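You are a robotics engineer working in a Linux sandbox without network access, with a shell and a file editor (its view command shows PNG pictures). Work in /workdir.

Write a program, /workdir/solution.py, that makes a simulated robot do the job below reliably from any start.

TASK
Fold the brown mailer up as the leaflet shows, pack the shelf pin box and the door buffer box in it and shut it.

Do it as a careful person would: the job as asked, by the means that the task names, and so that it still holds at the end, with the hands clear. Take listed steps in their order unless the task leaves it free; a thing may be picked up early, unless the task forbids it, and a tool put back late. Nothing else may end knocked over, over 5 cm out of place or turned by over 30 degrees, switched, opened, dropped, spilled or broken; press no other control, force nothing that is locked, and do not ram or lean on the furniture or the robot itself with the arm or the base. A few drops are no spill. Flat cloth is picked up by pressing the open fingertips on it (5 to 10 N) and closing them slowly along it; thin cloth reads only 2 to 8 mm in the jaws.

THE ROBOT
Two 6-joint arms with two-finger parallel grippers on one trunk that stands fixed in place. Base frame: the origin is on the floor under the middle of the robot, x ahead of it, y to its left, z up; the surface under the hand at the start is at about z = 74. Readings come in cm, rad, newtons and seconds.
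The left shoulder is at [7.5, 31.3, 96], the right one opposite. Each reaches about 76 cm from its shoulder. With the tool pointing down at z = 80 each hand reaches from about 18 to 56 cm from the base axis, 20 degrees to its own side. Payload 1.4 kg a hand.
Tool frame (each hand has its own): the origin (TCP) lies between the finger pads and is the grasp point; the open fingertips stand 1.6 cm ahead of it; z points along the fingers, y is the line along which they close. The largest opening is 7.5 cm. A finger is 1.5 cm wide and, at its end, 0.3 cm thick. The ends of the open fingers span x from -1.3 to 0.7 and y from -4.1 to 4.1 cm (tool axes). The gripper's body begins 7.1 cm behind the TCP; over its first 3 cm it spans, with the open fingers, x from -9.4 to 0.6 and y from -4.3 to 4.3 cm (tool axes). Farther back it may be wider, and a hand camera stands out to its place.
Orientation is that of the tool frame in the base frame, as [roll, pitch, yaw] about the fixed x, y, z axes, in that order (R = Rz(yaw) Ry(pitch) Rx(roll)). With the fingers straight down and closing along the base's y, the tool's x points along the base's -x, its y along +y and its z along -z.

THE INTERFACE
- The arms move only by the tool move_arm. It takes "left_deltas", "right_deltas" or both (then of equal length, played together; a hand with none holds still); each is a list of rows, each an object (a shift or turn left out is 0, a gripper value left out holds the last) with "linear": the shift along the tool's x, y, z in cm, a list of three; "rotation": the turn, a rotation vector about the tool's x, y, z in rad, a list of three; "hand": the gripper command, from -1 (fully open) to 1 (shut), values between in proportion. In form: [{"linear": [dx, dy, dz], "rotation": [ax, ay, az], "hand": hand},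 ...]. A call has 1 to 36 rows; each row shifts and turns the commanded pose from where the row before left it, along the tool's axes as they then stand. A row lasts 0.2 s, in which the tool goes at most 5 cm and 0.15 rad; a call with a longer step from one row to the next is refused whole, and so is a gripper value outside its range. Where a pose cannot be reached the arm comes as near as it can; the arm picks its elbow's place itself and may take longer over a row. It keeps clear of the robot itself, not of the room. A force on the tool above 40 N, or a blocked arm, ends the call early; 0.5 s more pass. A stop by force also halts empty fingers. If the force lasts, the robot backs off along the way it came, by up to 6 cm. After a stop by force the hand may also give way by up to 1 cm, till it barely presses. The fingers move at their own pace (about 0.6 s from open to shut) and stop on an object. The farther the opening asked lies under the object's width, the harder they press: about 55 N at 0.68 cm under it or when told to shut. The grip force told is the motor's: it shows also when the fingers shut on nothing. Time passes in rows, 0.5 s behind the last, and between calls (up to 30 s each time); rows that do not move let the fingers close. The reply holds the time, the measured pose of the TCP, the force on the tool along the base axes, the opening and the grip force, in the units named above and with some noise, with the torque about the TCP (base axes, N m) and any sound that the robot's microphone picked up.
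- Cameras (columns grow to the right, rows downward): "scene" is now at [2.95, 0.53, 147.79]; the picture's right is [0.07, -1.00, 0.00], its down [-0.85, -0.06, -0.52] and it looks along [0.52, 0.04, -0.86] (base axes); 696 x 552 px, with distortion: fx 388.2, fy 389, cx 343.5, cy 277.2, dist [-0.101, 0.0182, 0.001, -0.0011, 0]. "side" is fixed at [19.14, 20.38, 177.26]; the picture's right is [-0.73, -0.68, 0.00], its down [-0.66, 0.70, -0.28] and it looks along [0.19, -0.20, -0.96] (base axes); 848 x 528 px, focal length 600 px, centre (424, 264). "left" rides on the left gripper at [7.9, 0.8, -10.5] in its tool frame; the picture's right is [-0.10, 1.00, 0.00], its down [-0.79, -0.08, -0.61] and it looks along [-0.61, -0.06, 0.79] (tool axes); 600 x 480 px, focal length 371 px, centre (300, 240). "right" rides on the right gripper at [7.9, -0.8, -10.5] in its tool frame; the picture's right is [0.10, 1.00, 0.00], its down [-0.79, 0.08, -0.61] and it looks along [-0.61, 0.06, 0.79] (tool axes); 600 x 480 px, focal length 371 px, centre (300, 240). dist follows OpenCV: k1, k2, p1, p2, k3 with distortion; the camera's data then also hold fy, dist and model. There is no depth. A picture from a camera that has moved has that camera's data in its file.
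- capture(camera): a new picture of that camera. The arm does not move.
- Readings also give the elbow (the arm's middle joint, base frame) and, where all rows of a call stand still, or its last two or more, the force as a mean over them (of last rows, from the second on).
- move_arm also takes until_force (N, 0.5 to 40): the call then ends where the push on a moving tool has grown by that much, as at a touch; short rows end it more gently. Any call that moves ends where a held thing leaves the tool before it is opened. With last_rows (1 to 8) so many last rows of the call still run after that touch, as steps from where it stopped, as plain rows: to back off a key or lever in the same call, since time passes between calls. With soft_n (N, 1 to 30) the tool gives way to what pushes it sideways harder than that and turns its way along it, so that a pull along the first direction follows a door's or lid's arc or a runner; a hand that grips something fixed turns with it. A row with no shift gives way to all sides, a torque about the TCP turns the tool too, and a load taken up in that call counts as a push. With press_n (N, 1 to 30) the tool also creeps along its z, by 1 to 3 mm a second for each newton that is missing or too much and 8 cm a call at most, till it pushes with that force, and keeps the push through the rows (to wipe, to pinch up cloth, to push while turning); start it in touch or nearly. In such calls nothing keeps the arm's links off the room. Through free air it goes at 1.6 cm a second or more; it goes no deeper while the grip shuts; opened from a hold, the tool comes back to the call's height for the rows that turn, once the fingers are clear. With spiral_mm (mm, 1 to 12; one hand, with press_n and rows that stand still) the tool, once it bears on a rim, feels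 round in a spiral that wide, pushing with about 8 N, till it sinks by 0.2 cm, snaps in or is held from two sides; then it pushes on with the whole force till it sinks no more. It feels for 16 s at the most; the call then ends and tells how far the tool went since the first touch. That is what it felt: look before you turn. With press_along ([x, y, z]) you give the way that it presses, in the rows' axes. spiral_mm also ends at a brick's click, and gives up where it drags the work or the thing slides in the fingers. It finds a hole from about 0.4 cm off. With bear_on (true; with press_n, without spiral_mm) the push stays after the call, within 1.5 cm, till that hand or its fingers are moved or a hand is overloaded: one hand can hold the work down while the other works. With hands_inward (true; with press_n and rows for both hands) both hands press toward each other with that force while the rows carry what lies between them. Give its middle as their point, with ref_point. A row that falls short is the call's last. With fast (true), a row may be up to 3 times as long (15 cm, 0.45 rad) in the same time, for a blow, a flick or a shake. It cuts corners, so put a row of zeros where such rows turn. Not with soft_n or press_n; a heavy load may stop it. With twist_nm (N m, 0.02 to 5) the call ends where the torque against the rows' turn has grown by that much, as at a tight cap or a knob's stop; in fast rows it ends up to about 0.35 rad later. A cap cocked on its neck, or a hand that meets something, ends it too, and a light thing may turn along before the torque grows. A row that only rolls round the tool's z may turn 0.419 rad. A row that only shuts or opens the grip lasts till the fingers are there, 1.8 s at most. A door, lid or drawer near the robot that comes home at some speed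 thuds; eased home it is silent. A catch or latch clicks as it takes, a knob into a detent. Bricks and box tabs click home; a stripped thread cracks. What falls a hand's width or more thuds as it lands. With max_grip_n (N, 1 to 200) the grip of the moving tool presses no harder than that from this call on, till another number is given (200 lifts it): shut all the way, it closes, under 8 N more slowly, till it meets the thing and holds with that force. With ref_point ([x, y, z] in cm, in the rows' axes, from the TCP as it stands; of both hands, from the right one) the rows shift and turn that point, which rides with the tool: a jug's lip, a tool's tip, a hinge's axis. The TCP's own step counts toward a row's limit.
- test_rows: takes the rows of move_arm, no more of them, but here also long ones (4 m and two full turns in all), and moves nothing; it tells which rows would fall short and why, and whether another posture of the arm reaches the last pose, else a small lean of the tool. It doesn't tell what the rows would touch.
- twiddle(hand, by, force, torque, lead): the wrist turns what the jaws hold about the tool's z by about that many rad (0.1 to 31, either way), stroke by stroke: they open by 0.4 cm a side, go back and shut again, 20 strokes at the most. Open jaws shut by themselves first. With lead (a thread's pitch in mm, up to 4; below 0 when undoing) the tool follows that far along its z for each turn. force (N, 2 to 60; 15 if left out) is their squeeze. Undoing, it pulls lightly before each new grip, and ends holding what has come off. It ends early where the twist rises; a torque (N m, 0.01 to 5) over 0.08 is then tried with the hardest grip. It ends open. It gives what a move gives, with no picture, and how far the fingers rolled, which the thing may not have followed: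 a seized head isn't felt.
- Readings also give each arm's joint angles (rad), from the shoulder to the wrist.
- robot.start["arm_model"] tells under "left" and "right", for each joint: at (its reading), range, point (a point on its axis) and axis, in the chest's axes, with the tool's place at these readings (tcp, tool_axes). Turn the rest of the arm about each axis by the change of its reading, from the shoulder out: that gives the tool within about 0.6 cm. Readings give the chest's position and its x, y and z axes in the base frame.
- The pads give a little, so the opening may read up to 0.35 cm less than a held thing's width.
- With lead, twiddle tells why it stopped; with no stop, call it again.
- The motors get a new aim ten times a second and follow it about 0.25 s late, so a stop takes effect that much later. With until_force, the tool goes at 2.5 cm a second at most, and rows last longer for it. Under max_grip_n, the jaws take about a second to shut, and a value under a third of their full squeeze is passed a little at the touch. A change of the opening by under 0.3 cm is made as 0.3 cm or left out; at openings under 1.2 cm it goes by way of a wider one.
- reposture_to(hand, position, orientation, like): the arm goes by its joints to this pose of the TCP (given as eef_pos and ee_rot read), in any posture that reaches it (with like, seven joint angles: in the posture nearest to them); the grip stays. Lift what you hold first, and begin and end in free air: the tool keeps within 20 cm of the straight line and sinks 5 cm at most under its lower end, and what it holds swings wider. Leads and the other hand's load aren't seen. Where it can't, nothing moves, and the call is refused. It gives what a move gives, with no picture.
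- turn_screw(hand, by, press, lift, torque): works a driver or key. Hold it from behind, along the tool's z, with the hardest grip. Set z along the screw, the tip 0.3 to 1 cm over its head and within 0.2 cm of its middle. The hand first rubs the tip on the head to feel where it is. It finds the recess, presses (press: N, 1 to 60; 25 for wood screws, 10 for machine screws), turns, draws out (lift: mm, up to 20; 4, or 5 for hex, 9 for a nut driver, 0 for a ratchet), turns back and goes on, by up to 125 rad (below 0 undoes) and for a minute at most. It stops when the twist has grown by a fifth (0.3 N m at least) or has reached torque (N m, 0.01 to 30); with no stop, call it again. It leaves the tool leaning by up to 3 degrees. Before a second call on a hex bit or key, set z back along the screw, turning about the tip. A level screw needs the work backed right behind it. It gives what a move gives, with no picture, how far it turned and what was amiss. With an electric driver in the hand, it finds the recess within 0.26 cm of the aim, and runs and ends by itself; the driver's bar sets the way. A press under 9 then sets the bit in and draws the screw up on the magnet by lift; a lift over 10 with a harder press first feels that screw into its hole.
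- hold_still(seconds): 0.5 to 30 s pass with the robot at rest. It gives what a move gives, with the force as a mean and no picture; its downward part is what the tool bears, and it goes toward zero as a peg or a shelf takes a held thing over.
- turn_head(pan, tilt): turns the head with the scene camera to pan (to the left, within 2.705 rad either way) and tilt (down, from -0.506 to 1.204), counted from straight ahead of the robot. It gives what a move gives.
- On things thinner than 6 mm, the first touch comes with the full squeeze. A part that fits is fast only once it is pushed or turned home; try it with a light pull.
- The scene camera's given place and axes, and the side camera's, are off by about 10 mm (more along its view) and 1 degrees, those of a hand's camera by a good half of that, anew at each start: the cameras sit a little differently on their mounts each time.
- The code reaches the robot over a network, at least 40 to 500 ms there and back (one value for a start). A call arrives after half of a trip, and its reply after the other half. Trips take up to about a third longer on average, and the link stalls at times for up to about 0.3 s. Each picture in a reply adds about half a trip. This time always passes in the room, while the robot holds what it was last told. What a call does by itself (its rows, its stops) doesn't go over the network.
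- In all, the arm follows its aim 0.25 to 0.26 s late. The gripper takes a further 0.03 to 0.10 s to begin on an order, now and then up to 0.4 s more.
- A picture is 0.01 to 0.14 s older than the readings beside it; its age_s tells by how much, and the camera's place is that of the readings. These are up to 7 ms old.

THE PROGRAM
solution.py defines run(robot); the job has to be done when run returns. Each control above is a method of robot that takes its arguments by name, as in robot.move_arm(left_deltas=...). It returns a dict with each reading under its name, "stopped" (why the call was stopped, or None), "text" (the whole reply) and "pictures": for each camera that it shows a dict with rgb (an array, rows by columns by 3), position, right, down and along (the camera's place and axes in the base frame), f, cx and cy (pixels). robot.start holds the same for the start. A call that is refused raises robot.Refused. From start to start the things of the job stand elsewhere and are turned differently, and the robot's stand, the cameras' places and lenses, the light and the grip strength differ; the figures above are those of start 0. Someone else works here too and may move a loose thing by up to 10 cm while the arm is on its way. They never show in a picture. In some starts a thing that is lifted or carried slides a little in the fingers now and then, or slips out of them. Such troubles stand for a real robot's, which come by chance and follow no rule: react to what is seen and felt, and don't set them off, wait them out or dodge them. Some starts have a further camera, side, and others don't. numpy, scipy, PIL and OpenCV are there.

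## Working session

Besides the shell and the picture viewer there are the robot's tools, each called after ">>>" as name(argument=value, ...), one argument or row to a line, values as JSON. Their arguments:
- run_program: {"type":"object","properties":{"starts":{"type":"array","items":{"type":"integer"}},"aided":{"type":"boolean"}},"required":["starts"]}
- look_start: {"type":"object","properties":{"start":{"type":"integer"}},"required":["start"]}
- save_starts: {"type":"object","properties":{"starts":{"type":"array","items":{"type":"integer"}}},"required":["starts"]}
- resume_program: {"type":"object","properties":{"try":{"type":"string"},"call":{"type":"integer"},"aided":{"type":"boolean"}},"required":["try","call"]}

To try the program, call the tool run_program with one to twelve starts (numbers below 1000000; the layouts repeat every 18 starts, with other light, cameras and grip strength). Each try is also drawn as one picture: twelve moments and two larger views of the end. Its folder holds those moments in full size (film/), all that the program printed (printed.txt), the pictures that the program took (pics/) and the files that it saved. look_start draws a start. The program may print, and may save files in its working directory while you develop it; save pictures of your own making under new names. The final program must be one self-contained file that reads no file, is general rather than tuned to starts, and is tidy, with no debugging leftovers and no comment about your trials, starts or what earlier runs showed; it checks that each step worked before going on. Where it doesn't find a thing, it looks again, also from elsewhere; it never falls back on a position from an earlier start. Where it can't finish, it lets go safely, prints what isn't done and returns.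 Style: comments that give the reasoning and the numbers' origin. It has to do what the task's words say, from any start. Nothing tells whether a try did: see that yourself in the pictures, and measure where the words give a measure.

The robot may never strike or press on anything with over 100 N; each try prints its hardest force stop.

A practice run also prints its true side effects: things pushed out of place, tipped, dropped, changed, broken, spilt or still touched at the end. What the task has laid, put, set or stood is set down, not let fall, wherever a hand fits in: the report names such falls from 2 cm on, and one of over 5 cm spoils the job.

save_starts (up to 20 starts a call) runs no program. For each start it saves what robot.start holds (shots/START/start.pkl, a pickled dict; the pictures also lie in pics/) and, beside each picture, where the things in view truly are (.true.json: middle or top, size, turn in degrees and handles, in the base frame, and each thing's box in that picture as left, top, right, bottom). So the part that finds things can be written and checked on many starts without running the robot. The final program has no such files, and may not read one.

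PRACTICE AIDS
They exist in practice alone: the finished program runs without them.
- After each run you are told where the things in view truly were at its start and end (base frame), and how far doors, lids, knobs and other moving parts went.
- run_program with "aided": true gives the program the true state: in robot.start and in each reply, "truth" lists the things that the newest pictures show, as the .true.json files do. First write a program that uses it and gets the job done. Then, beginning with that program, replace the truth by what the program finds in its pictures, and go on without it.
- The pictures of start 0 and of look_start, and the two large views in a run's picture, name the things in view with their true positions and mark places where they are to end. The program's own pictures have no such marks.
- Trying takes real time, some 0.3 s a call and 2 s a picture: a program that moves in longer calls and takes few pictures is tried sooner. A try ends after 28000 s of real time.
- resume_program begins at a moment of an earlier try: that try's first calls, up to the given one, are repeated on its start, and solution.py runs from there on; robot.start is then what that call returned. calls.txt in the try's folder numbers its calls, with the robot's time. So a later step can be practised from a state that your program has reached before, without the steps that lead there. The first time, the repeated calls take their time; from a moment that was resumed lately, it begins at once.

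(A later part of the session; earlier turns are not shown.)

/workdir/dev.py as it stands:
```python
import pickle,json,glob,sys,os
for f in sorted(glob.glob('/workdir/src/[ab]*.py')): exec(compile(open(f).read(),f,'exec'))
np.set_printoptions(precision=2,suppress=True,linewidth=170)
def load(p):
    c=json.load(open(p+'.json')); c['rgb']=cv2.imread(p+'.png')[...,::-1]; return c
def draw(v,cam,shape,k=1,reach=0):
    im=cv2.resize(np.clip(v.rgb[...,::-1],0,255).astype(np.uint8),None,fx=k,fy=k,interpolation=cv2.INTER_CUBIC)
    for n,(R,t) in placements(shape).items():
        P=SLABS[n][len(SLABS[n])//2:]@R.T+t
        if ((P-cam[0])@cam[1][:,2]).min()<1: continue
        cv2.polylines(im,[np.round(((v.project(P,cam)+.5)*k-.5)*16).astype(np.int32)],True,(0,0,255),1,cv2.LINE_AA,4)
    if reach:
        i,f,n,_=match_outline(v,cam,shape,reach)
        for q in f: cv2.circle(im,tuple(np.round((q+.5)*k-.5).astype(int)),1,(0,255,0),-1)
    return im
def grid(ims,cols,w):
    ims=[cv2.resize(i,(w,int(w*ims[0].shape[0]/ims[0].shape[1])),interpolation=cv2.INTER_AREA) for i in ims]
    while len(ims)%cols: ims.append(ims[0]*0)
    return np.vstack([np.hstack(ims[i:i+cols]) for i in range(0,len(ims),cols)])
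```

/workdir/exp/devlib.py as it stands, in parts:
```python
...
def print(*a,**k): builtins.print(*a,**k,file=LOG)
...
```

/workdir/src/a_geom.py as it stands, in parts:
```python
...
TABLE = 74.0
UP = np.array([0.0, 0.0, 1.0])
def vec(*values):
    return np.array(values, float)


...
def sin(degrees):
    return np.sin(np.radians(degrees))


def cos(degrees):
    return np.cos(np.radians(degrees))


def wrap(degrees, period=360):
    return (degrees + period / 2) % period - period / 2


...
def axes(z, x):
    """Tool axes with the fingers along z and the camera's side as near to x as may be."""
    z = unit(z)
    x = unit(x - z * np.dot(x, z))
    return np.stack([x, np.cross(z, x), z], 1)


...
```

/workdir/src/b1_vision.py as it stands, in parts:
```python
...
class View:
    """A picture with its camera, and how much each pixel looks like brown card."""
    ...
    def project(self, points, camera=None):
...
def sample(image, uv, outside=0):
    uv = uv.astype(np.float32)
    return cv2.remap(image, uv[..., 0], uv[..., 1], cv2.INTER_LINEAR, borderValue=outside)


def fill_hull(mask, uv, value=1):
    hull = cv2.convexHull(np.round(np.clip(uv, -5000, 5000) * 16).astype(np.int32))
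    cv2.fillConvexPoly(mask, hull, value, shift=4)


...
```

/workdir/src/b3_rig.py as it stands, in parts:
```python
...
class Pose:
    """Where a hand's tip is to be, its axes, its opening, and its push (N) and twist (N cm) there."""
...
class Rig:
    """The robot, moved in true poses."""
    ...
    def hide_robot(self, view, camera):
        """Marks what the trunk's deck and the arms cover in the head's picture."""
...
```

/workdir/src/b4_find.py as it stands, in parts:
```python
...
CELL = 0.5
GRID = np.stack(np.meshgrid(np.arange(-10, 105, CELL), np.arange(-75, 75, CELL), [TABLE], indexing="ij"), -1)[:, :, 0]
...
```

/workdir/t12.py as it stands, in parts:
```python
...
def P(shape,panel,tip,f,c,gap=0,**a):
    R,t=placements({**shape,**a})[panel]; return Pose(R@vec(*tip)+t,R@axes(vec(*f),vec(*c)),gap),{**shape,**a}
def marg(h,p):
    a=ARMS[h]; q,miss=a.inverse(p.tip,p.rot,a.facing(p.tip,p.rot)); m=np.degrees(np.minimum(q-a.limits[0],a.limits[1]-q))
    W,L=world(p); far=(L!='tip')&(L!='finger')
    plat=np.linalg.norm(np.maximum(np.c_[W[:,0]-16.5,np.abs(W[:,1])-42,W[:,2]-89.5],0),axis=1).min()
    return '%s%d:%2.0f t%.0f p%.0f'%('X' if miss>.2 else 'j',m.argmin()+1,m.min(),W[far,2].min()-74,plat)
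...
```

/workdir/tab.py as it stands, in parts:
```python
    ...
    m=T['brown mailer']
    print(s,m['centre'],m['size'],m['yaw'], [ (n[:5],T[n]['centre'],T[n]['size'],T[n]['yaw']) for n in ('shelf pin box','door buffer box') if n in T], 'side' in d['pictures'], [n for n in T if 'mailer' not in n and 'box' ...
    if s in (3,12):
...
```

View /workdir/start0/pics/000_scene.png

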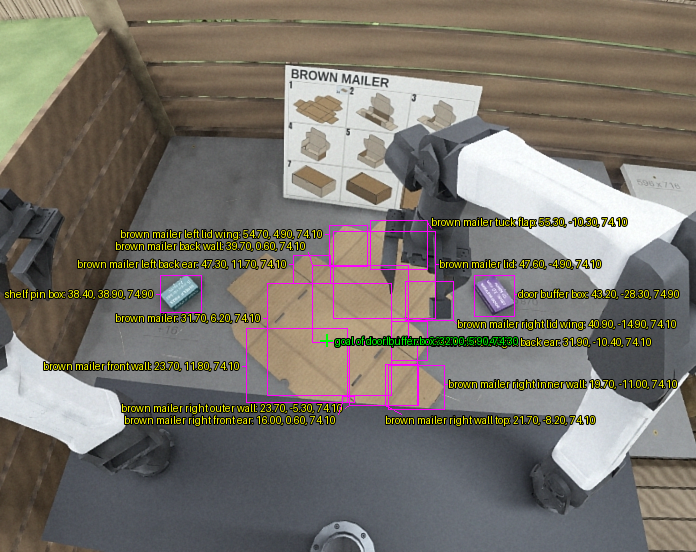

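View /workdir/v/a.png

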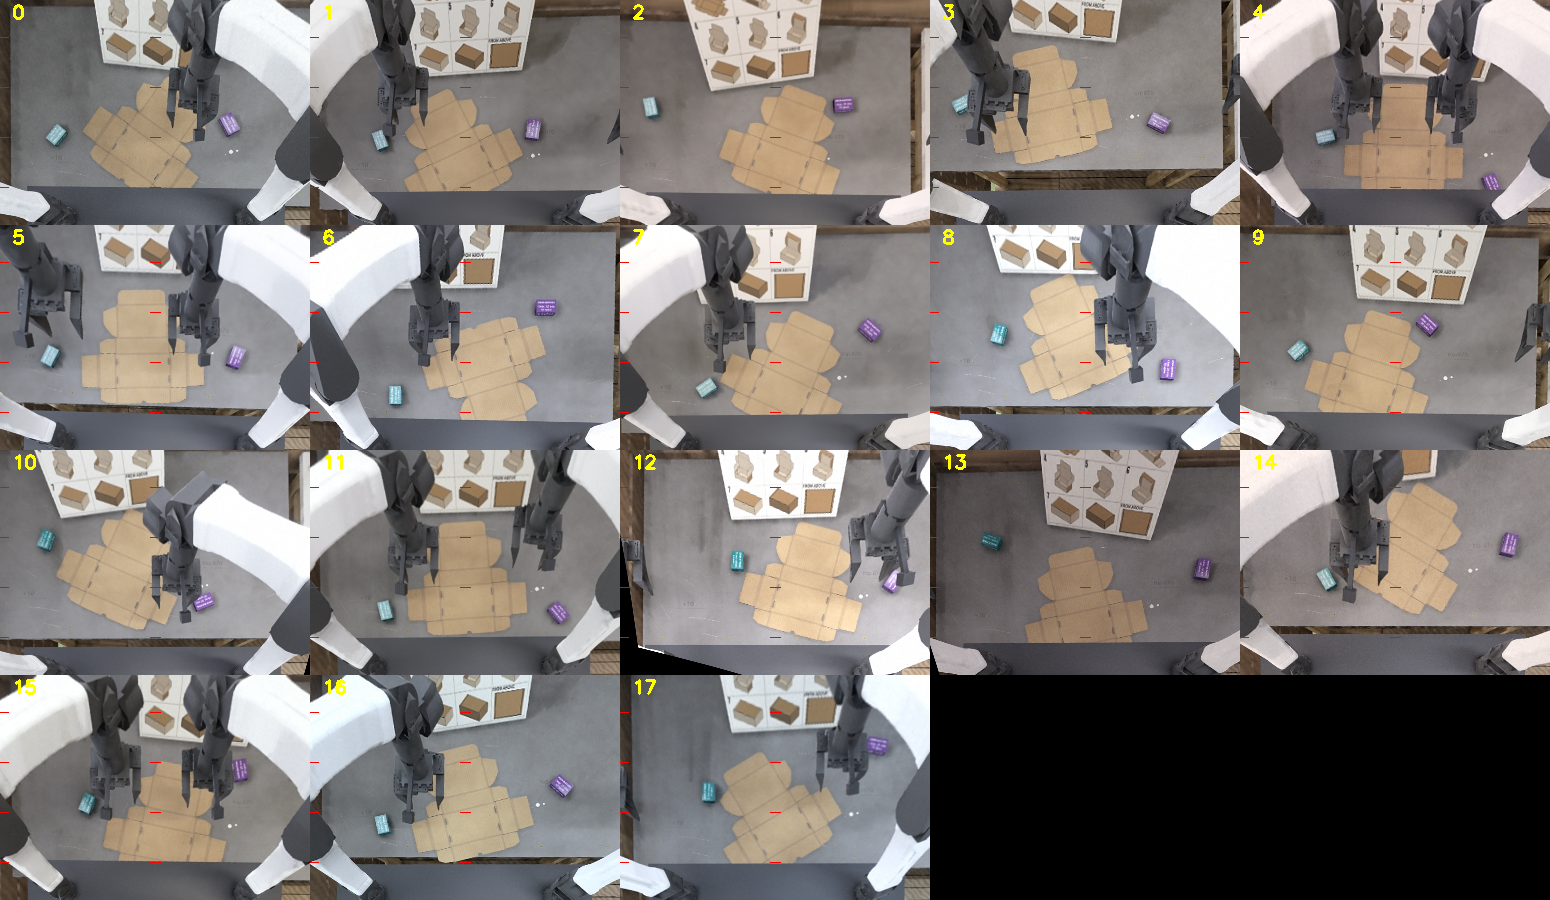

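```bash
cd /workdir && cat chk.py; cat exp/g1.py exp/g2.py exp/g3.py | head -120; python3 - <<'X'
import json,glob
for s in range(18):
    T={}
    for f in glob.glob(f'shots/{s}/pics/*.true.json'):
        for t in json.load(open(f))['things']: T[t['name']]=t
    o=[f'{s:2d}']
    for n in T:
        if n.startswith('brown mailer ') : continue
        t=T[n]; o.append(f"{n[:9]} {t.get('centre',t.get('top'))[:2]} {t.get('yaw')}")
    print(' | '.join(o))
X
```

```text
from dev import *
ST=pickle.load(open('/workdir/shots/0/start.pkl','rb'))
ARMS={h:Arm(ST['arm_model'][h],vec(0,0,95.98)) for h in HANDS}
def tool_points(gap):
    P=[];L=[]
    for s in (-1,1):
        for b in np.arange(0,8.8,.5):
            t=np.interp(b,[0,3.1,4.9,7.6,8.8],[.3,.8,1.5,2.7,2.7])
            for x in np.linspace(.6,-.6-.93*min(b,7.6),2+int(b)):
                for y in (0,t): P.append((x,s*(gap/2+y),-b));L.append('tip' if b<2.6 else 'finger')
    for x in np.linspace(-9.5,.5,6):
        for y in np.linspace(-4.8,4.8,6):
            for z in (-8.7,-11.7): P.append((x,y,z));L.append('body')
    for z in np.arange(-13,-29,-2.5):
        for a in range(0,360,45): P.append((-4.5+4*cos(a),4*sin(a),z));L.append('wrist')
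    for t in np.linspace(0,1,5):
        for y in (-1.8,1.8):
            for z in (-10.8,-13.5): P.append((t*9.4,y,z));L.append('cam')
    return np.array(P),np.array(L)
def panel_dist(P,shape):
    out={}
    for n,(R,t) in placements(shape).items():
        Q=(P-t)@R; poly=np.array(PANELS[n][3],float); c=poly.mean(0); d=np.full(len(P),-1e9)
        for a,b in zip(poly,np.roll(poly,-1,0)):
            m=unit([(b-a)[1],-(b-a)[0]]); m*=np.sign(m@(a-c)); d=np.maximum(d,(Q[:,:2]-a)@m)
        out[n]=np.hypot(np.maximum(d,0),np.maximum(np.abs(Q[:,2]-.15)-.15,0))
    return out
def world(p):
    P,L=tool_points(p.gap); return P@p.rot.T+p.tip,L
def check(hand,p,shape=None,other=None,tag='',skip=(),quiet=False):
    a=ARMS[hand]; q,miss=a.inverse(p.tip,p.rot,a.facing(p.tip,p.rot))
    m=np.degrees(np.minimum(q-a.limits[0],a.limits[1]-q)); P,L=world(p); far=L!='tip'
    plat=np.linalg.norm(np.maximum(np.c_[P[:,0]-16.5,np.abs(P[:,1])-42,P[:,2]-89.5],0),axis=1).min()
    s='%s miss%.1f q%s marg j%d:%.0f tab %.1f plat %.1f'%(tag,miss,np.round(np.degrees(q)).astype(int),np.argmin(m)+1,m.min(),P[far,2].min()-74,plat)
    if shape:
        D=panel_dist(P[far],shape); w=sorted((d.min(),n,L[far][d.argmin()]) for n,d in D.items() if n not in skip)[:2]
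        s+=' | '+', '.join('%s/%s %.1f'%(n,l,d) for d,n,l in w)
    if other is not None:
        O,_=world(other); s+=' | hands %.1f'%np.linalg.norm(P[:,None]-O[None],axis=2).min()
    if not quiet: print(s)
    return miss,m.min()
DEV_N=33
def release(job,h):
    rig=job.rig; g=rig.goal[h].but(push=(0,0,0)); rig.move(h,g,g.shifted(UP*8),step=1.5)
def run(robot):
    job=resume(robot); rig=job.rig
    h='right'; L=WING
    crease=job.catch(h,(WING_X,20.5),ALONG_X,L,(0,-1,0)); st(job,h,'caught')
    under=lambda r,a,lean=45: job.edge_pose(crease,ALONG_X,(0,-1,0),4,r,a,lean)
    rig.move(h,under(L+1.5,5),step=1.5); st(job,h,'low')
    rig.move(h,under(L-1.8,9),step=.5); st(job,h,'under')
    def wp(tb,tl,w,be,gap=0):
        return job.pose(vec(12.9,20.5,.15),(-cos(be),sin(be),0),(0,-1,0),gap,panel='right wing',back=tb,lid=tl,**{'right wing':w})
    rig.move(h,wp(0,0,45,0,.8),step=.4); rig.move(h,wp(0,0,45,0),max_grip_n=30); rig.wait(1); st(job,h,'pinch')
    if TRUTH['right wing']['now']<20: return
    release(job,'left')
    hold=job.pose(vec(-5,-3,.3),(.2,0,-1),(-1,0,0))
    rig.travel(left=hold.shifted(UP*8))
    job.press('left',hold,22); st(job,'left','hold'); rig.look('scene')
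    for k in ((15,3,45,-5),(35,0,42,-15),(55,-10,35,-25),(75,-25,20,-30),(100,-45,10,-30),(135,-75,5,-30),(155,-90,0,-30),(170,-103,0,-30)):
        rig.move(h,wp(*k),step=1); st(job,h,str(k))
    for k in ((135,-80,5,-25),(100,-55,15,-20)):
        rig.move(h,wp(*k),step=1); st(job,h,str(k))
    p=wp(*k,gap=4); rig.move(h,p); rig.move(h,p.shifted(-p.rot[:,2]*5)); st(job,h,'free')
    rig.look('scene'); rig.wait(1); st(job,h)
def run(robot):
    job=resume(robot); rig=job.rig
    h='right'
    for crease,L,gap,lean,F in (((WING_X,20.5),WING,3,8,6),((EAR_X,9),EAR,3,15,6),((HALF_X,0),13.05,0,10,6)):
        crease=vec(*crease,.05)
        ep=lambda *a,**k: job.edge_pose(crease,ALONG_X,(0,-1,0),gap,*a,**k)
        p=ep(L+1,0,lean)
        rig.travel(right=p.shifted(UP*8))
        dz=job.press(h,p,7); st(job,h,'touch %.2f'%dz); crease[2]+=dz
        rig.move(h,ep(L,0,lean,F,-4),step=.3)
        rig.move(h,*[ep(L,0,lean,F,-4+.5*k) for k in range(1,13)]); st(job,h,'u2')
        for a in range(6):
            rig.move(h,*[ep(L,np.degrees((a*.12+.03*k)/L),lean,F,2) for k in range(1,5)]); st(job,h,'z%.2f'%(a*.12+.12))
        rig.move(h,ep(L,np.degrees(1.5/L),lean,F,2),step=.15); st(job,h,'z1.5')
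        rig.move(h,ep(L+1.5,np.degrees(1/L),lean),step=.3); st(job,h,'off'); rig.move(h,rig.goal[h].shifted(UP*5))
def run(robot):
    job=resume(robot); rig=job.rig; h='right'
    for k in range(5):
        rig.wait(.5); print('w',jt(rig,h))
    for k in range(8):
        rig.move(h,rig.goal[h].shifted(UP*.03),step=.03); print('m',jt(rig,h),tr())
    rig.move(h,rig.goal[h].but(push=(0,0,0)).shifted(vec(0,-2,3)))
    for k in range(4):
        rig.wait(.5); print('w',jt(rig,h))
    for k in range(8):
        rig.move(h,rig.goal[h].shifted(UP*.1),step=.03); print('m',jt(rig,h))
 0 | brown mai [31.7, 6.2] -125.0 | shelf pin [38.4, 38.9] 140.0 | door buff [43.2, -28.3] 30.0
 1 | brown mai [28.6, 3.6] -65.0 | shelf pin [39.4, 36.8] -160.0 | door buff [43.1, -24.3] 171.0
 2 | brown mai [31.2, -2.2] -110.0 | shelf pin [52.4, 49.0] -168.0 | door buff [55.1, -27.5] -85.0
 3 | brown mai [44.5, 13.1] -78.0 | shelf pin [53.0, 47.8] 116.0 | door buff [44.9, -29.7] -117.0
 4 | brown mai [30.3, -1.3] -91.0 | shelf pin [39.8, 30.0] -76.0 | door buff [21.1, -36.4] 23.0
 5 | brown mai [35.8, 5.3] -87.0 | shelf pin [39.7, 41.1] -25.0 | door buff [41.5, -30.8] -19.0
 6 | brown mai [43.3, -4.9] 108.0 | shelf pin [27.4, 28.9] 1.0 | door buff [62.9, -28.6] -90.0
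 7 | brown mai [27.5, -1.4] -115.0 | shelf pin [29.2, 27.7] -56.0 | door buff [51.0, -36.2] -132.0
 8 | brown mai [41.6, 3.1] -67.0 | shelf pin [49.6, 35.2] 164.0 | door buff [35.9, -30.4] 176.0
 9 | brown mai [26.9, 11.8] -107.0 | shelf pin [42.6, 38.3] 132.0 | door buff [53.5, -11.9] -132.0
10 | brown mai [42.7, 14.4] -114.0 | shelf pin [60.9, 42.1] 161.0 | door buff [36.4, -20.1] 111.0
11 | brown mai [33.2, -1.3] -87.0 | shelf pin [29.4, 31.2] 13.0 | door buff [28.2, -37.7] 40.0
12 | brown mai [35.7, -10.3] -105.0 | shelf pin [51.7, 14.7] 178.0 | door buff [43.6, -47.1] 145.0
13 | brown mai [24.9, 1.6] -78.0 | shelf pin [59.4, 39.4] 70.0 | door buff [47.2, -44.2] 169.0
14 | brown mai [44.7, -1.2] -120.0 | shelf pin [39.1, 25.2] -150.0 | door buff [52.2, -43.8] -13.0
15 | brown mai [25.6, -3.6] -101.0 | shelf pin [40.7, 26.9] 158.0 | door buff [54.3, -32.7] 11.0
16 | brown mai [35.1, -3.2] -76.0 | shelf pin [34.5, 32.6] -167.0 | door buff [50.1, -38.7] -131.0
17 | brown mai [31.5, -2.2] -59.0 | shelf pin [46.4, 26.7] -2.0 | door buff [64.1, -38.9] -102.0
```

```bash
cd /workdir && cat > t15.py <<'X'
from dev import *
ims=[]
for s in range(18):
    for cam in ('scene','left','right'):
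        p=f'shots/{s}/pics/000_{cam}'; c=load(p); v=View(c)
        for t in json.load(open(p+'.true.json'))['things']:
            if t['name'] in('shelf pin box','door buffer box'):
                l,tp,r,b=t['box']; w=max(r-l,b-tp)*.75+4; cx,cy=(l+r)/2,(tp+b)/2
                im=cv2.getRectSubPix(np.ascontiguousarray(c['rgb'][...,::-1]),(int(2*w),int(2*w)),(cx,cy)); im=cv2.resize(im,(130,130),interpolation=cv2.INTER_CUBIC)
                cv2.putText(im,f'{s}{cam[0]}',(2,14),0,.5,(0,255,255),1); ims.append(im)
cv2.imwrite('v/a.png',grid(ims,11,130)); print(len(ims))
X
python3 t15.py; ls runs/044_start4/pics | tail -8; ls runs/044_start4
```

```text
365_scene.json
365_scene.png
calls.txt
film
film.png
log.txt
pics
printed.txt
solution.py
state.pklTraceback (most recent call last):
  File "/workdir/t15.py", line 8, in <module>
    l,tp,r,b=t['box']; w=max(r-l,b-tp)*.75+4; cx,cy=(l+r)/2,(tp+b)/2
             ~^^^^^^^
KeyError: 'box'
```

View /workdir/v/a.png

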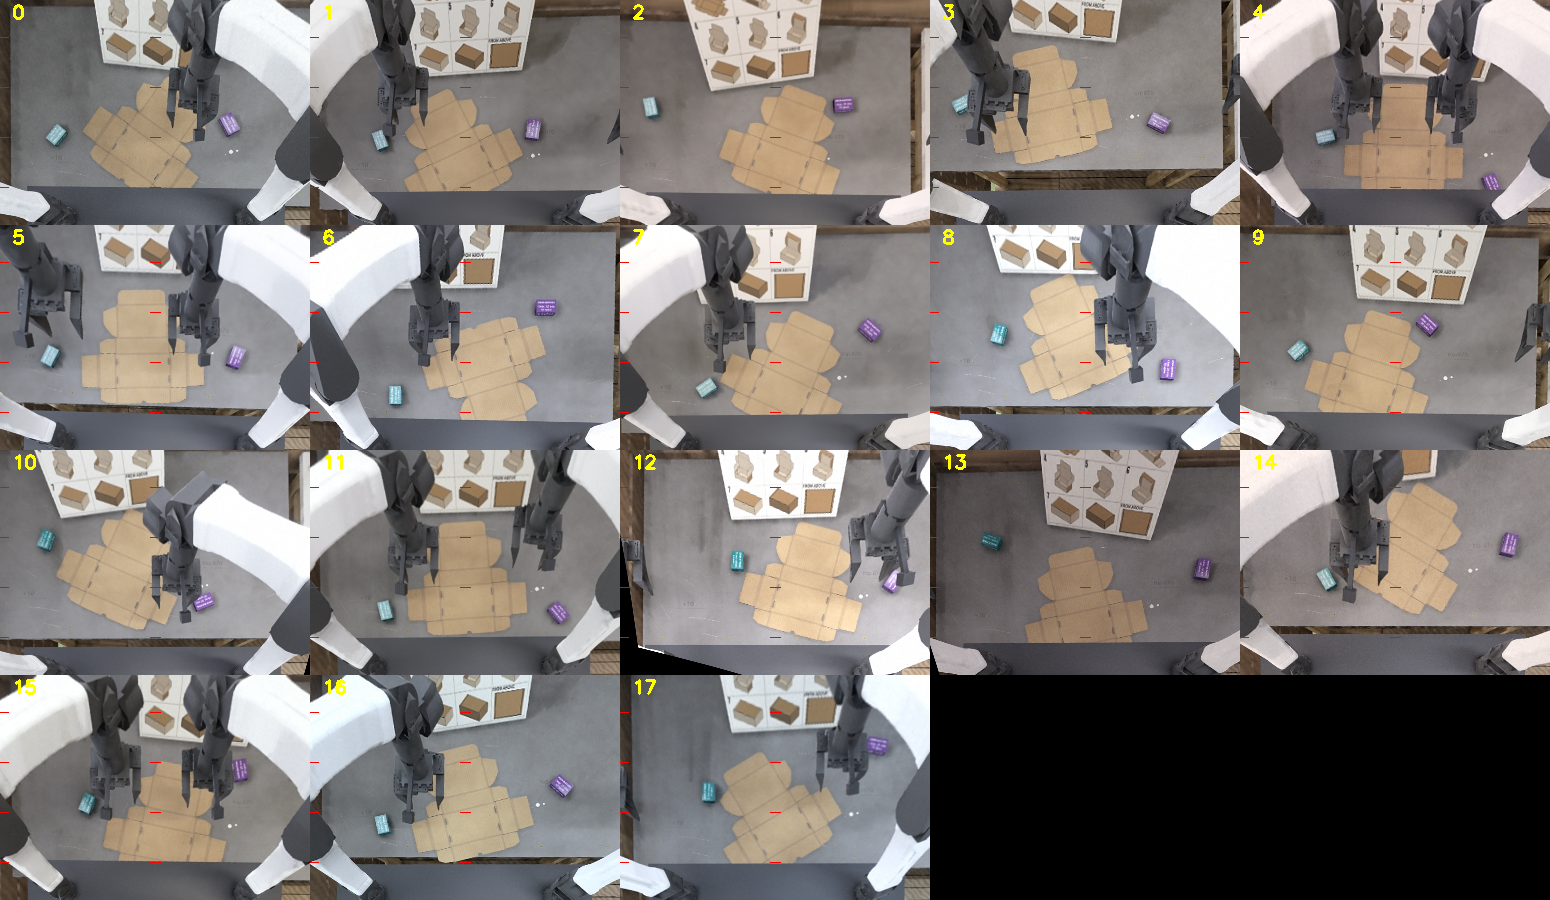

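```bash
cd /workdir && sed -i "s/if t\['name'\] in('shelf pin box','door buffer box'):/if t['name'] in('shelf pin box','door buffer box') and 'box' in t:/; s#v/a.png#v/b.png#" t15.py && python3 t15.py && python3 - <<'X'
import cv2
a=cv2.imread('/workdir/runs/044_start4/pics/365_scene.png'); print(a.shape)
X
ls runs/044_start4/pics/*scene.png | tail -4
```

```text
74
(552, 696, 3)
runs/044_start4/pics/365_scene.png
```

View /workdir/v/b.png

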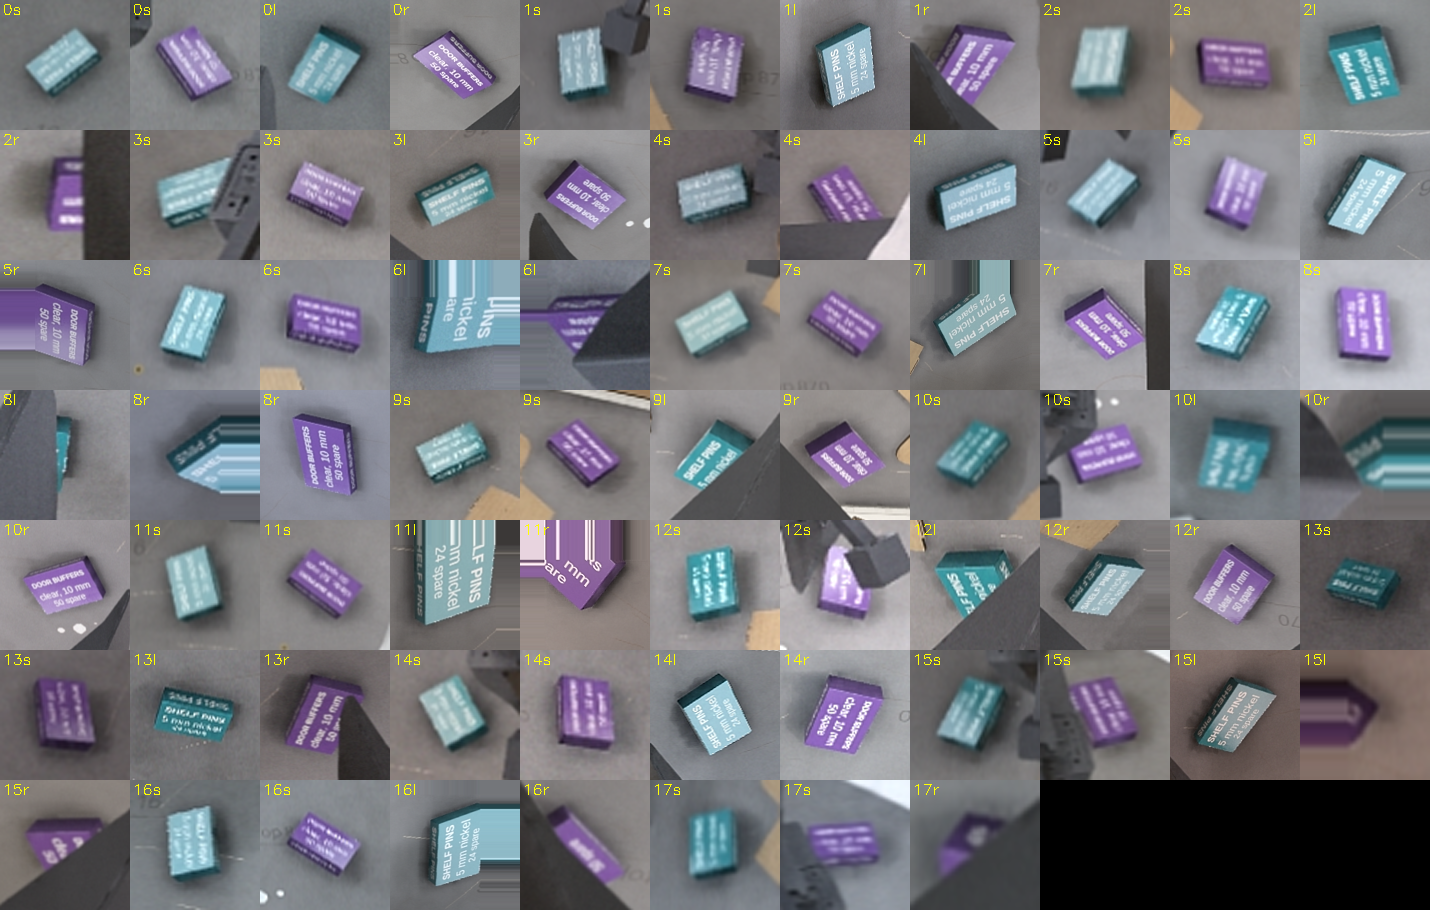

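View /workdir/runs/044_start4/pics/365_scene.png

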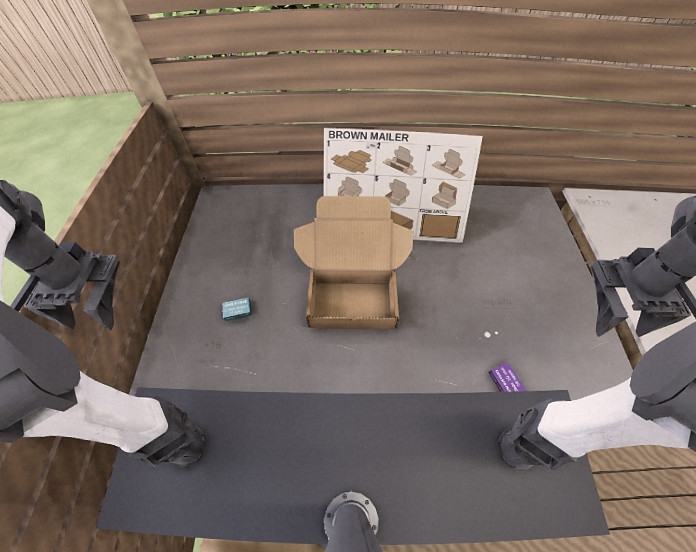

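```bash
cd /workdir && cat > src/b5_things.py <<'X'


# ---------------------------------------------------------------- finding the other things

# Length, width and height, and which two colour channels stand out over which third.
ITEMS = {
    "shelf pin box": ((7.0, 4.5, 1.9), (1, 2, 0)),       # teal
    "door buffer box": ((7.5, 5.0, 1.8), (0, 2, 1)),     # purple
}


class Sighting:
    """The middle of an item's top, the yaw of its length, and whether all of it showed."""

    def __init__(self, top, yaw, whole):
        self.top, self.yaw, self.whole = top, yaw, whole


def find_item(view, name, floor=TABLE):
    """The item as the picture shows it, lying on floor, or None."""
    (length, width, height), (first, second, third) = ITEMS[name]
    light = np.log(cv2.GaussianBlur(view.rgb, (0, 0), 0.8) + 8)
    # The least warm part of a picture is grey table or finger; it tells the camera's colour cast.
    low, high = np.percentile(view.warmth, (5, 30))
    light -= np.median(light[(view.warmth >= low) & (view.warmth <= high)], 0)
    tint = np.minimum(light[..., first], light[..., second]) - light[..., third]
    # Closing bridges the white lettering.
    coloured = cv2.morphologyEx((tint > 0.08).astype(np.uint8), cv2.MORPH_CLOSE, np.ones((3, 3)))
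    _, labels = cv2.connectedComponents(coloured)
    plane = GRID + (floor - TABLE + height / 2) * UP
    on_table = (np.abs(GRID[..., 1]) < 60) & (GRID[..., 0] > 8) & (GRID[..., 0] < 80)
    uv = view.project(plane).astype(np.float32)
    found = cv2.remap(labels.astype(np.float32), uv[..., 0], uv[..., 1], cv2.INTER_NEAREST).astype(int) * on_table
    area = np.bincount(found.ravel()) * CELL ** 2
    area[0] = 0
    area[area > 3 * length * width] = 0
    if area.max() < 0.25 * length * width:
        return None
    blob = labels == area.argmax()
    blob &= tint > 0.4 * np.median(tint[blob])
    outline = np.zeros(blob.shape, np.uint8)
    fill_hull(outline, np.argwhere(blob)[:, ::-1], 255)
    # The footprint is what the outline covers both at the item's foot and at its top.
    patch = plane[found == area.argmax()].mean(0) + np.stack(np.meshgrid(*[np.arange(-8, 8, 0.05)] * 2, [0]), -1)[:, :, 0]
    inside = np.all([sample(outline, view.project(patch + dz * UP)) > 127 for dz in (-height / 2, height / 2)], 0)
    if inside.sum() < 10:
        return None
    middle, sides, yaw = cv2.minAreaRect(patch[inside][:, :2].astype(np.float32))
    whole = abs(max(sides) - length) < 1 and abs(min(sides) - width) < 0.8
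    return Sighting(vec(*middle, floor + height), yaw + 90 * (sides[0] < sides[1]), whole)


def find_leaflet(view):
    """The x at which the white leaflet's foot begins, behind the place of work, or None."""
    uv = view.project(GRID)
    white, seen = sample(view.rgb.min(2), uv), sample(view.hidden, uv, 1) == 0
    x, side = GRID[..., 0], np.abs(GRID[..., 1])
    table = np.median(white[seen & (x > 28) & (x < 58) & (side < 50)])
    behind = seen & (x > 45) & (side < 30)
    bright = behind & (white > max(1.2 * table, (table + np.percentile(white[behind], 95)) / 2))
    # Opening drops the specks of paint on the table.
    bright = cv2.morphologyEx(bright.astype(np.uint8), cv2.MORPH_OPEN, np.ones((2, 9))) > 0
    return x[bright].min() if bright.sum() * CELL ** 2 > 100 else None
X
cat > t15.py <<'X'
from dev import *
import time
for s in range(18):
    o=[]
    for cam in ('scene','left','right'):
        p=f'shots/{s}/pics/000_{cam}'; c=load(p); v=View(c)
        T={t['name']:t for t in json.load(open(p+'.true.json'))['things']}
        for n in ITEMS:
            f=find_item(v,n); t=T.get(n)
            if f is None: 
                if t and 'box' in t: o.append(f'{cam[0]}{n[0]} none')
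            elif t is None: o.append(f'{cam[0]}{n[0]} EXTRA{np.round(f.top[:2])}')
            else: o.append(f'{cam[0]}{n[0]}{"" if f.whole else "?"} {np.linalg.norm(f.top[:2]-t["centre"][:2]):.1f} {wrap(f.yaw-t["yaw"],180):.0f}')
        if cam=='scene':
            st=pickle.load(open(f'shots/{s}/start.pkl','rb'))
            class R: start=st
            rig=Rig(R); rig.hide_robot(v,'scene'); o.append(f'L{find_leaflet(v)}')
    print(s,' | '.join(o))
X
time python3 t15.py
```

```text
0 ss 2.0 1 | sd 1.8 -3 | L69.0 | ls 4.2 3 | rd 1.7 4
1 ss 3.6 -3 | sd 2.3 1 | L66.0 | ls 2.4 2 | rd 2.8 2
2 ss 1.2 -3 | sd 2.6 -1 | L60.5 | ls 1.8 0 | rd? 4.3 -81
3 ss 1.1 -1 | sd 0.9 -1 | L79.5 | ls 2.9 5 | rd 0.5 0
4 ss 2.7 3 | sd 1.5 -1 | L66.0 | ls 1.8 4
5 ss 2.2 -2 | sd 0.8 -1 | L77.0 | ls 2.9 0 | rd 1.3 -1
6 ss 1.7 -1 | sd 3.3 -1 | L71.0 | ls? 2.8 89 | ld? 5.5 43
7 ss 0.8 1 | sd? 1.9 0 | L65.0 | ls 0.5 -0 | rd 3.3 -3
8 ss 1.6 4 | sd 2.5 -0 | L76.5 | ls? 1.4 2 | rs? 6.2 48 | rd 2.3 -2
9 ss 1.6 1 | sd 1.4 -0 | L64.5 | ls? 1.9 -2 | rd 1.5 5
10 ss 2.8 1 | sd 2.7 0 | L70.5 | ls 5.1 -2 | rs? 4.3 51 | rd 1.9 1
11 ss 1.0 -0 | sd 1.9 0 | L71.0 | ls? 0.1 1 | rd? 4.0 -86
12 ss 1.6 -3 | sd 2.0 0 | L68.5 | ls? 0.9 -1 | rs 3.3 -0 | rd 0.6 -4
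13 ss 2.9 -0 | sd 2.1 -1 | L60.5 | ls 3.7 -2 | rd 0.6 1
14 ss 4.0 -0 | sd? 4.5 -3 | LNone | ls 3.2 2 | rd 4.1 -1
15 ss 2.3 1 | sd 2.2 -3 | L70.0 | ls 2.4 -2 | ld none | rd? 4.4 -58
16 ss 0.2 -3 | sd 0.8 -0 | L75.0 | ls 1.9 2 | rd? 1.6 -0
17 ss 1.2 -2 | sd 2.4 -4 | L73.5 | rd none
real	0m3.943s
user	0m3.682s
sys	0m0.526s
```

```bash
cd /workdir && sed -i 's/behind = seen & (x > 45) & (side < 30)/behind = seen \& (x > 45) \& (side < 20)/' src/b5_things.py && cat > t16.py <<'X'
from t12 import *
for pt in ((21.1,-36.4),(18,-38),(23,-28),(27.4,-28.9)):
    print(pt)
    for lean in (-15,-8,0,10):
        o=[]
        for cam in (180,225,270,300,90,135):
            o.append('%d %s'%(cam,marg('right',Pose(vec(*pt,75.9),axes(vec(sin(lean),0,-cos(lean)),vec(cos(cam),sin(cam),0))))))
        print(' ',lean,' | '.join(o))
for r in (40,44,47,50,54,58,62,66):
    print(r,' | '.join('%d %s'%(l,marg('right',Pose(vec(6+r,-30,75.9),axes(vec(sin(l),0,-cos(l)),vec(-1,0,0))))) for l in (0,10,20,30,40,50)))
print('back wall path')
for cx in (27,29,31,33):
    S=dict(x=cx,y=0,yaw=-90); o=[]
    for tb,tl,w,be in ((0,0,35,0),(15,5,45,-5),(45,6,40,-15),(85,6,30,-22),(50,3,35,-25),(52,-28,35,-25),(100,-48,15,-33),(138,-72,10,-42)):
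        o.append(marg('right',P(S,'right wing',(12.9,20.5,.15),(-cos(be),sin(be),0),(0,-1,0),back=tb,lid=tl,**{'right wing':w})[0]))
    print(cx,' | '.join(o))
    print('   pinch',[marg('right',P(S,'base',(12.4,20,.3),(-sin(l),sin(t),-cos(l)),(0,-1,0),7.5)[0]) for l,t in ((0,0),(0,10),(25,0),(45,0),(55,0),(55,10))])
    print('   hold',[marg('left',P(S,'base',(-5,y,.3),(sin(l),0,-cos(l)),c)[0]) for l,y,c in ((11,-3,(-1,0,0)),(11,-1,(-1,0,0)),(25,-3,(-1,0,0)))])
X
python3 t16.py
```

```text
(21.1, -36.4)
  -15 180 j3:39 t8 p0 | 225 j3:35 t8 p0 | 270 j6:23 t9 p2 | 300 X6: 0 t9 p0 | 90 j3:34 t9 p2 | 135 j3:39 t8 p0
  -8 180 j3:33 t9 p0 | 225 j3:28 t9 p0 | 270 j3:21 t10 p1 | 300 X6: 0 t10 p0 | 90 j3:28 t10 p1 | 135 j3:33 t9 p0
  0 180 j3:25 t11 p0 | 225 j3:21 t11 p0 | 270 j3:13 t11 p0 | 300 X6: 0 t11 p0 | 90 j3:21 t11 p0 | 135 j3:25 t11 p0
  10 180 j3:16 t10 p0 | 225 j3:11 t10 p0 | 270 j3: 4 t10 p0 | 300 X3: 0 t9 p0 | 90 j3:13 t10 p0 | 135 j3:17 t10 p0
(18, -38)
  -15 180 j3:33 t8 p0 | 225 j3:28 t8 p0 | 270 j6:17 t9 p0 | 300 X6: 0 t9 p0 | 90 j3:29 t9 p0 | 135 j3:33 t8 p0
  -8 180 j3:27 t9 p0 | 225 j3:22 t9 p0 | 270 j6:15 t10 p0 | 300 X6: 0 t10 p0 | 90 j3:24 t10 p0 | 135 j3:28 t9 p0
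  0 180 j3:20 t11 p0 | 225 j3:15 t11 p0 | 270 j3: 8 t11 p0 | 300 X6: 0 t11 p0 | 90 j3:18 t11 p0 | 135 j3:21 t11 p0
  10 180 j3:12 t10 p0 | 225 j3: 6 t10 p0 | 270 X3: 0 t10 p0 | 300 X3: 0 t9 p0 | 90 j3:12 t10 p0 | 135 j3:14 t10 p0
(23, -28)
  -15 180 j3:42 t8 p0 | 225 j3:40 t8 p2 | 270 j3:34 t9 p4 | 300 j6:15 t9 p0 | 90 j3:32 t9 p4 | 135 j3:39 t8 p2
  -8 180 j3:36 t9 p0 | 225 j3:34 t9 p0 | 270 j3:27 t10 p3 | 300 j6:17 t10 p0 | 90 j3:25 t10 p3 | 135 j3:32 t9 p0
  0 180 j3:28 t11 p0 | 225 j3:26 t11 p0 | 270 j3:20 t11 p2 | 300 j3:15 t11 p0 | 90 j3:18 t11 p2 | 135 j3:24 t11 p0
  10 180 j3:18 t10 p0 | 225 j3:16 t10 p0 | 270 j3:11 t10 p0 | 300 j3: 6 t9 p0 | 90 j3: 8 t10 p0 | 135 j3:15 t10 p0
(27.4, -28.9)
  -15 180 j4:46 t8 p5 | 225 j4:46 t8 p6 | 270 j6:40 t9 p9 | 300 j6:10 t9 p5 | 90 j6:35 t9 p9 | 135 j4:46 t8 p6
  -8 180 j3:46 t9 p3 | 225 j3:44 t9 p5 | 270 j3:37 t10 p7 | 300 j6:11 t10 p3 | 90 j6:36 t10 p7 | 135 j3:43 t9 p5
  0 180 j3:38 t11 p2 | 225 j3:36 t11 p3 | 270 j3:29 t11 p6 | 300 j6:13 t11 p2 | 90 j3:28 t11 p6 | 135 j3:35 t11 p3
  10 180 j3:27 t10 p0 | 225 j3:25 t10 p1 | 270 j3:19 t10 p4 | 300 j3:14 t9 p0 | 90 j3:18 t10 p4 | 135 j3:24 t10 p1
40 0 j4:39 t11 p20 | 10 j4:56 t10 p18 | 20 j3:63 t9 p16 | 30 j3:51 t7 p15 | 40 j3:39 t4 p14 | 50 j3:30 t2 p10
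44 0 j4:30 t11 p24 | 10 j4:49 t10 p22 | 20 j4:67 t9 p20 | 30 j3:62 t7 p19 | 40 j3:50 t4 p18 | 50 j3:40 t2 p13
47 0 j4:21 t11 p27 | 10 j4:43 t10 p25 | 20 j4:63 t9 p23 | 30 j3:71 t7 p22 | 40 j3:58 t4 p21 | 50 j3:48 t2 p16
50 0 X4: 2 t11 p30 | 10 j4:36 t10 p28 | 20 j4:57 t9 p26 | 30 j2:74 t7 p25 | 40 j3:67 t4 p23 | 50 j3:56 t2 p19
54 0 X4: 3 t11 p34 | 10 X3: 9 t10 p32 | 20 j4:48 t9 p30 | 30 j2:66 t7 p29 | 40 j2:71 t4 p27 | 50 j4:66 t2 p23
58 0 X3: 4 t11 p38 | 10 X3: 4 t10 p36 | 20 j3:12 t9 p34 | 30 j2:56 t7 p33 | 40 j2:64 t4 p31 | 50 j2:67 t2 p27
62 0 X3: 4 t11 p42 | 10 X3: 4 t10 p40 | 20 X3: 4 t9 p38 | 30 j3:25 t7 p37 | 40 j2:55 t4 p35 | 50 j2:60 t2 p31
66 0 X3: 4 t11 p46 | 10 X3: 4 t10 p44 | 20 X3: 4 t9 p42 | 30 X3: 4 t7 p41 | 40 j3:29 t4 p39 | 50 j2:51 t2 p35
back wall path
27 j5:33 t3 p22 | j5:45 t9 p18 | j5:45 t11 p12 | j3: 9 t9 p6 | j5:43 t13 p14 | j4:25 t12 p20 | j5:32 t12 p15 | j5:40 t12 p11
   pinch ['j4:32 t9 p21', 'j4:50 t9 p19', 'j4:47 t6 p21', 'j5:43 t3 p21', 'j5:33 t1 p21', 'j5:35 t1 p19']
   hold ['j3:49 t9 p3', 'j3:52 t9 p5', 'j3:36 t6 p3']
29 j5:33 t3 p24 | j5:45 t9 p20 | j5:45 t11 p14 | j3:13 t9 p8 | j5:43 t13 p16 | j4:20 t12 p22 | j4:31 t12 p17 | j5:40 t12 p13
   pinch ['j4:27 t9 p23', 'j4:46 t9 p21', 'j4:42 t6 p23', 'j5:43 t3 p23', 'j5:33 t1 p23', 'j5:35 t1 p21']
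   hold ['j3:52 t9 p5', 'j3:56 t9 p7', 'j3:40 t6 p5']
31 j5:33 t3 p26 | j5:45 t9 p22 | j5:45 t11 p16 | j3:18 t9 p10 | j5:43 t13 p18 | j4:14 t12 p24 | j4:28 t12 p19 | j5:40 t12 p15
   pinch ['j4:18 t9 p25', 'j4:42 t9 p23', 'j4:37 t6 p25', 'j5:43 t3 p25', 'j5:33 t1 p25', 'j5:35 t1 p23']
   hold ['j3:56 t9 p7', 'j3:60 t9 p9', 'j3:43 t6 p7']
33 j5:33 t3 p28 | j5:45 t9 p24 | j5:44 t11 p18 | j3:22 t9 p12 | j5:43 t13 p20 | j4: 5 t12 p26 | j4:24 t12 p21 | j4:37 t12 p17
   pinch ['X3: 3 t9 p27', 'j4:37 t9 p25', 'j4:30 t6 p27', 'j4:37 t3 p27', 'j5:33 t1 p27', 'j5:35 t1 p25']
   hold ['j3:60 t9 p9', 'j4:62 t9 p11', 'j3:47 t6 p9']
```

```bash
cd /workdir && grep -h TEXT runs/0[2-4]*/log.txt | sed 's/TEXT [0-9]* //; s/[0-9]\+\(\.[0-9]\+\)\?/N/g' | sort | uniq -c | sort -rn | cut -c1-330 | head -20; cat runs/034_start4/log.txt | cut -c1-150 | head -40; cat runs/035_start4/log.txt | cut -c1-170; grep -v TEXT runs/029_start4/log.txt | cut -c1-170; tail -25 runs/029_start4/solution.py | cut -c1-220 | grep -v RESUME_STATE
```

```text
      6    ["right hand out of reach, approached as far as the arm can: row N (row N: the arm would meet the robot's body; short by N cm and N rad)"]
      4    ['the left forearm leant on something, up to N N']
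      2    ['heard: click, click']
      1    ['stopped in row N (right hand): the force on the tool passed its limit at N N (the readings are from after the stop); the commanded pose is now the measured one']
#26 down 0.23 r [13.7  9.3  0.1] e [ 0.1 -0.  -0.1] F [-2  3 11] g7.49 T 30.3 -1.3 -91.0 
    z [-0.04  0.09 -1.  ] outer [17.41  9.24 -0.08] 0.0
#29 shut r [13.2  9.1 -0. ] e [-0.  -0.2 -0.1] F [ 0  2 21] g6.79 T 30.3 -1.4 -91.0 
    z [-0.04  0.08 -1.  ] outer [16.6   9.14 -0.18] 0.0
#31 lean 0 r [13.2  9.2  0.2] e [ 0.  -0.1 -0. ] F [ 2 -2 13] g6.78 T 30.3 -1.4 -91.0 rbe=3
    z [ 0.    0.09 -1.  ] outer [16.61  9.23  0.21] 3.0
#33 lean 4 r [13.2  9.2  0.4] e [ 0.  -0.1 -0.1] F [ 1  0 13] g6.76 T 30.3 -1.4 -91.0 rbe=7
    z [ 0.07  0.08 -0.99] outer [16.58  9.22  0.67] 7.2
#35 lean 8 r [13.2  9.2  0.6] e [ 0.1 -0.1 -0.1] F [ 3 -1 12] g6.73 T 30.3 -1.4 -91.0 rbe=11
    z [ 0.13  0.09 -0.99] outer [16.57  9.17  1.05] 11.4
#37 lean 11 r [13.1  9.2  0.8] e [ 0.  -0.1 -0.1] F [ 3 -1 12] g6.72 T 30.3 -1.4 -91.0 rbe=15
    z [ 0.19  0.09 -0.98] outer [16.44  9.24  1.47] 14.9
#39 lean 14 r [13.1  9.2  0.9] e [ 0.  -0.1 -0.3] F [0 0 9] g5.33 T 30.3 -1.4 -91.0 rbe=2
    z [ 0.24  0.09 -0.97] outer [15.72  9.22  1.49] 2.2
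#41 lean 17 r [12.7  9.3  0.5] e [-0.3  0.  -0.8] F [ 3 -3  2] g1.06 T 30.4 -2.1 -92.0 rbe=2
    z [ 0.28  0.09 -0.96] outer [13.25  9.33  0.61] 2.3
36.8 -0.9 -91.1 
0.44364937388193204 37.6 0.4 -95.9  T 38.6 -0.1 -96.0 back=84 lid=-39 rbe=-35 rw=13 lbe=-35 tilt3 z74.7
#61 hold l [-6.  -8.9  0.4] e [-0.  -0.1  0.1] F [ 0 -1 26] g0.00 T 38.5 -0.1 -96.0 front=4 back=83 lid=-39 rbe=-35 rw=13 lbe=-35 tilt4 z74.6
#62 lift 10 r [13.3  8.4 15.5] e [ 0.1 -0.  -0.3] F [ 1  7 -2] g0.21 T 38.4 -0.1 -96.0 front=13 back=85 lid=-40 rbe=-35 rw=12 lbe=-35 lo=2 tilt13 z75.7
#63 lift 25 r [13.3  4.  19.1] e [ 0.1  0.2 -0.2] F [ 0  7 -1] g0.21 T 37.8 0.0 -96.0 front=28 back=84 lid=-40 rbe=-35 rw=12 lbe=-35 lo=4 tilt28 z77.3
   TEXT 64 ['the left forearm leant on something, up to 4 N']
#64 lift 42 r [13.7 -1.5 21.2] e [ 0.5  0.7 -0.3] F [ 0  8 -2] g0.21 T 36.4 -0.4 -100.0 front=38 back=80 lid=-28 rbe=-35 rw=10 lbe=-35 lo=7 tilt38 z78.4
#65 down r [13.4 10.9 13.1] e [ 0.2 -0.   0.1] F [ 1 -8  0] g0.21 T 38.5 -0.2 -97.0 front=5 back=80 lid=-38 rbe=-35 rw=13 lbe=-35 tilt5 z74.8
0.4671280276816609 37.6 -0.0 -96.3 front=2
#69  r [ 47.2 -10.5  26.1] e [-0.2 -0.   0.1] F [1 3 2] g7.50 T 38.5 -0.2 -97.0 front=12 back=72 lid=-43 rbe=-35 rw=20 lbe=-35 tilt2 z74.4
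#57 carried r [13.  10.5 12.8] e [ 0.2 -0.1 -0.3] F [-1 -9 -1] g0.21 T 38.6 -0.1 -96.0 back=84 lid=-39 rbe=-35 rw=13 lbe=-35 tilt3 z74.7
    """job as it stood at call RESUME_CALL of an earlier try"""
    rig=Rig(Spy(robot)); rig.robot.n=RESUME_CALL
    for h in HANDS: rig.arms[h].zero=d['zero'][h]
    rig.mounts=d['mounts']; rig.aim=d['aim']; rig.guess=d['guess']; rig.goal={h:Pose(**g) for h,g in d['goal'].items()}
    job=JOB[0]=Job(rig,None); vars(job).update(d['job'])
    return job
def jt(rig,h):
    a=rig.arms[h]; q=rig.angles(h); qc,_=a.inverse(rig.aim[h][0]+rig.aim[h][1]@TIP,rig.aim[h][1],q)
    tip,R,Jm=a.forward(q); F=rig.force(h)
    tau=Jm.T@np.r_[F,vec(*rig.reading[h+'_wrist_torque'])*100+np.cross(-R@TIP,F)]/100
    return 'F%s dq%s tau%s raw%s'%(np.round(F).astype(int),np.round(np.degrees(q-qc),1),np.round(tau,1),np.round(a.forward(q+a.error(q))[0]-vec(0,0,74),2))
def run(robot):
    job=resume(robot); rig=job.rig; h='right'
    job.lift_off('left'); rig.travel(left=PARKED['left'])
    p=rig.goal[h]; c=vec(job.shape['x'],job.shape['y'],TABLE)
    p=p.shifted(vec(7.5,0,0.5)); rig.move(h,p,step=1); job.shape['x']+=7.5; st(job,h,'carried')
    p=p.but(gap=4); rig.move(h,p); rig.move(h,p.shifted(-p.rot[:,2]*5)); st(job,h,'free')
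    job.park()
    job.shape.update({'back':85,'lid':-45,'left back ear':-30,'right back ear':-30,'right wing':15})
    loose={'back':10,'lid':10,'left back ear':15,'right back ear':15,'right wing':15}
    print(job.look(**loose),fmt(job.shape),tr()); rig.wait(.5); st(job,h)
    ok=job.pinch_up(h,(6,-HALF_Y),-ALONG_Y,WALL,ALONG_X,tilt=5); rig.look('scene'); rig.wait(.5); st(job,h,str(ok))
RESUME_CALL=54
```

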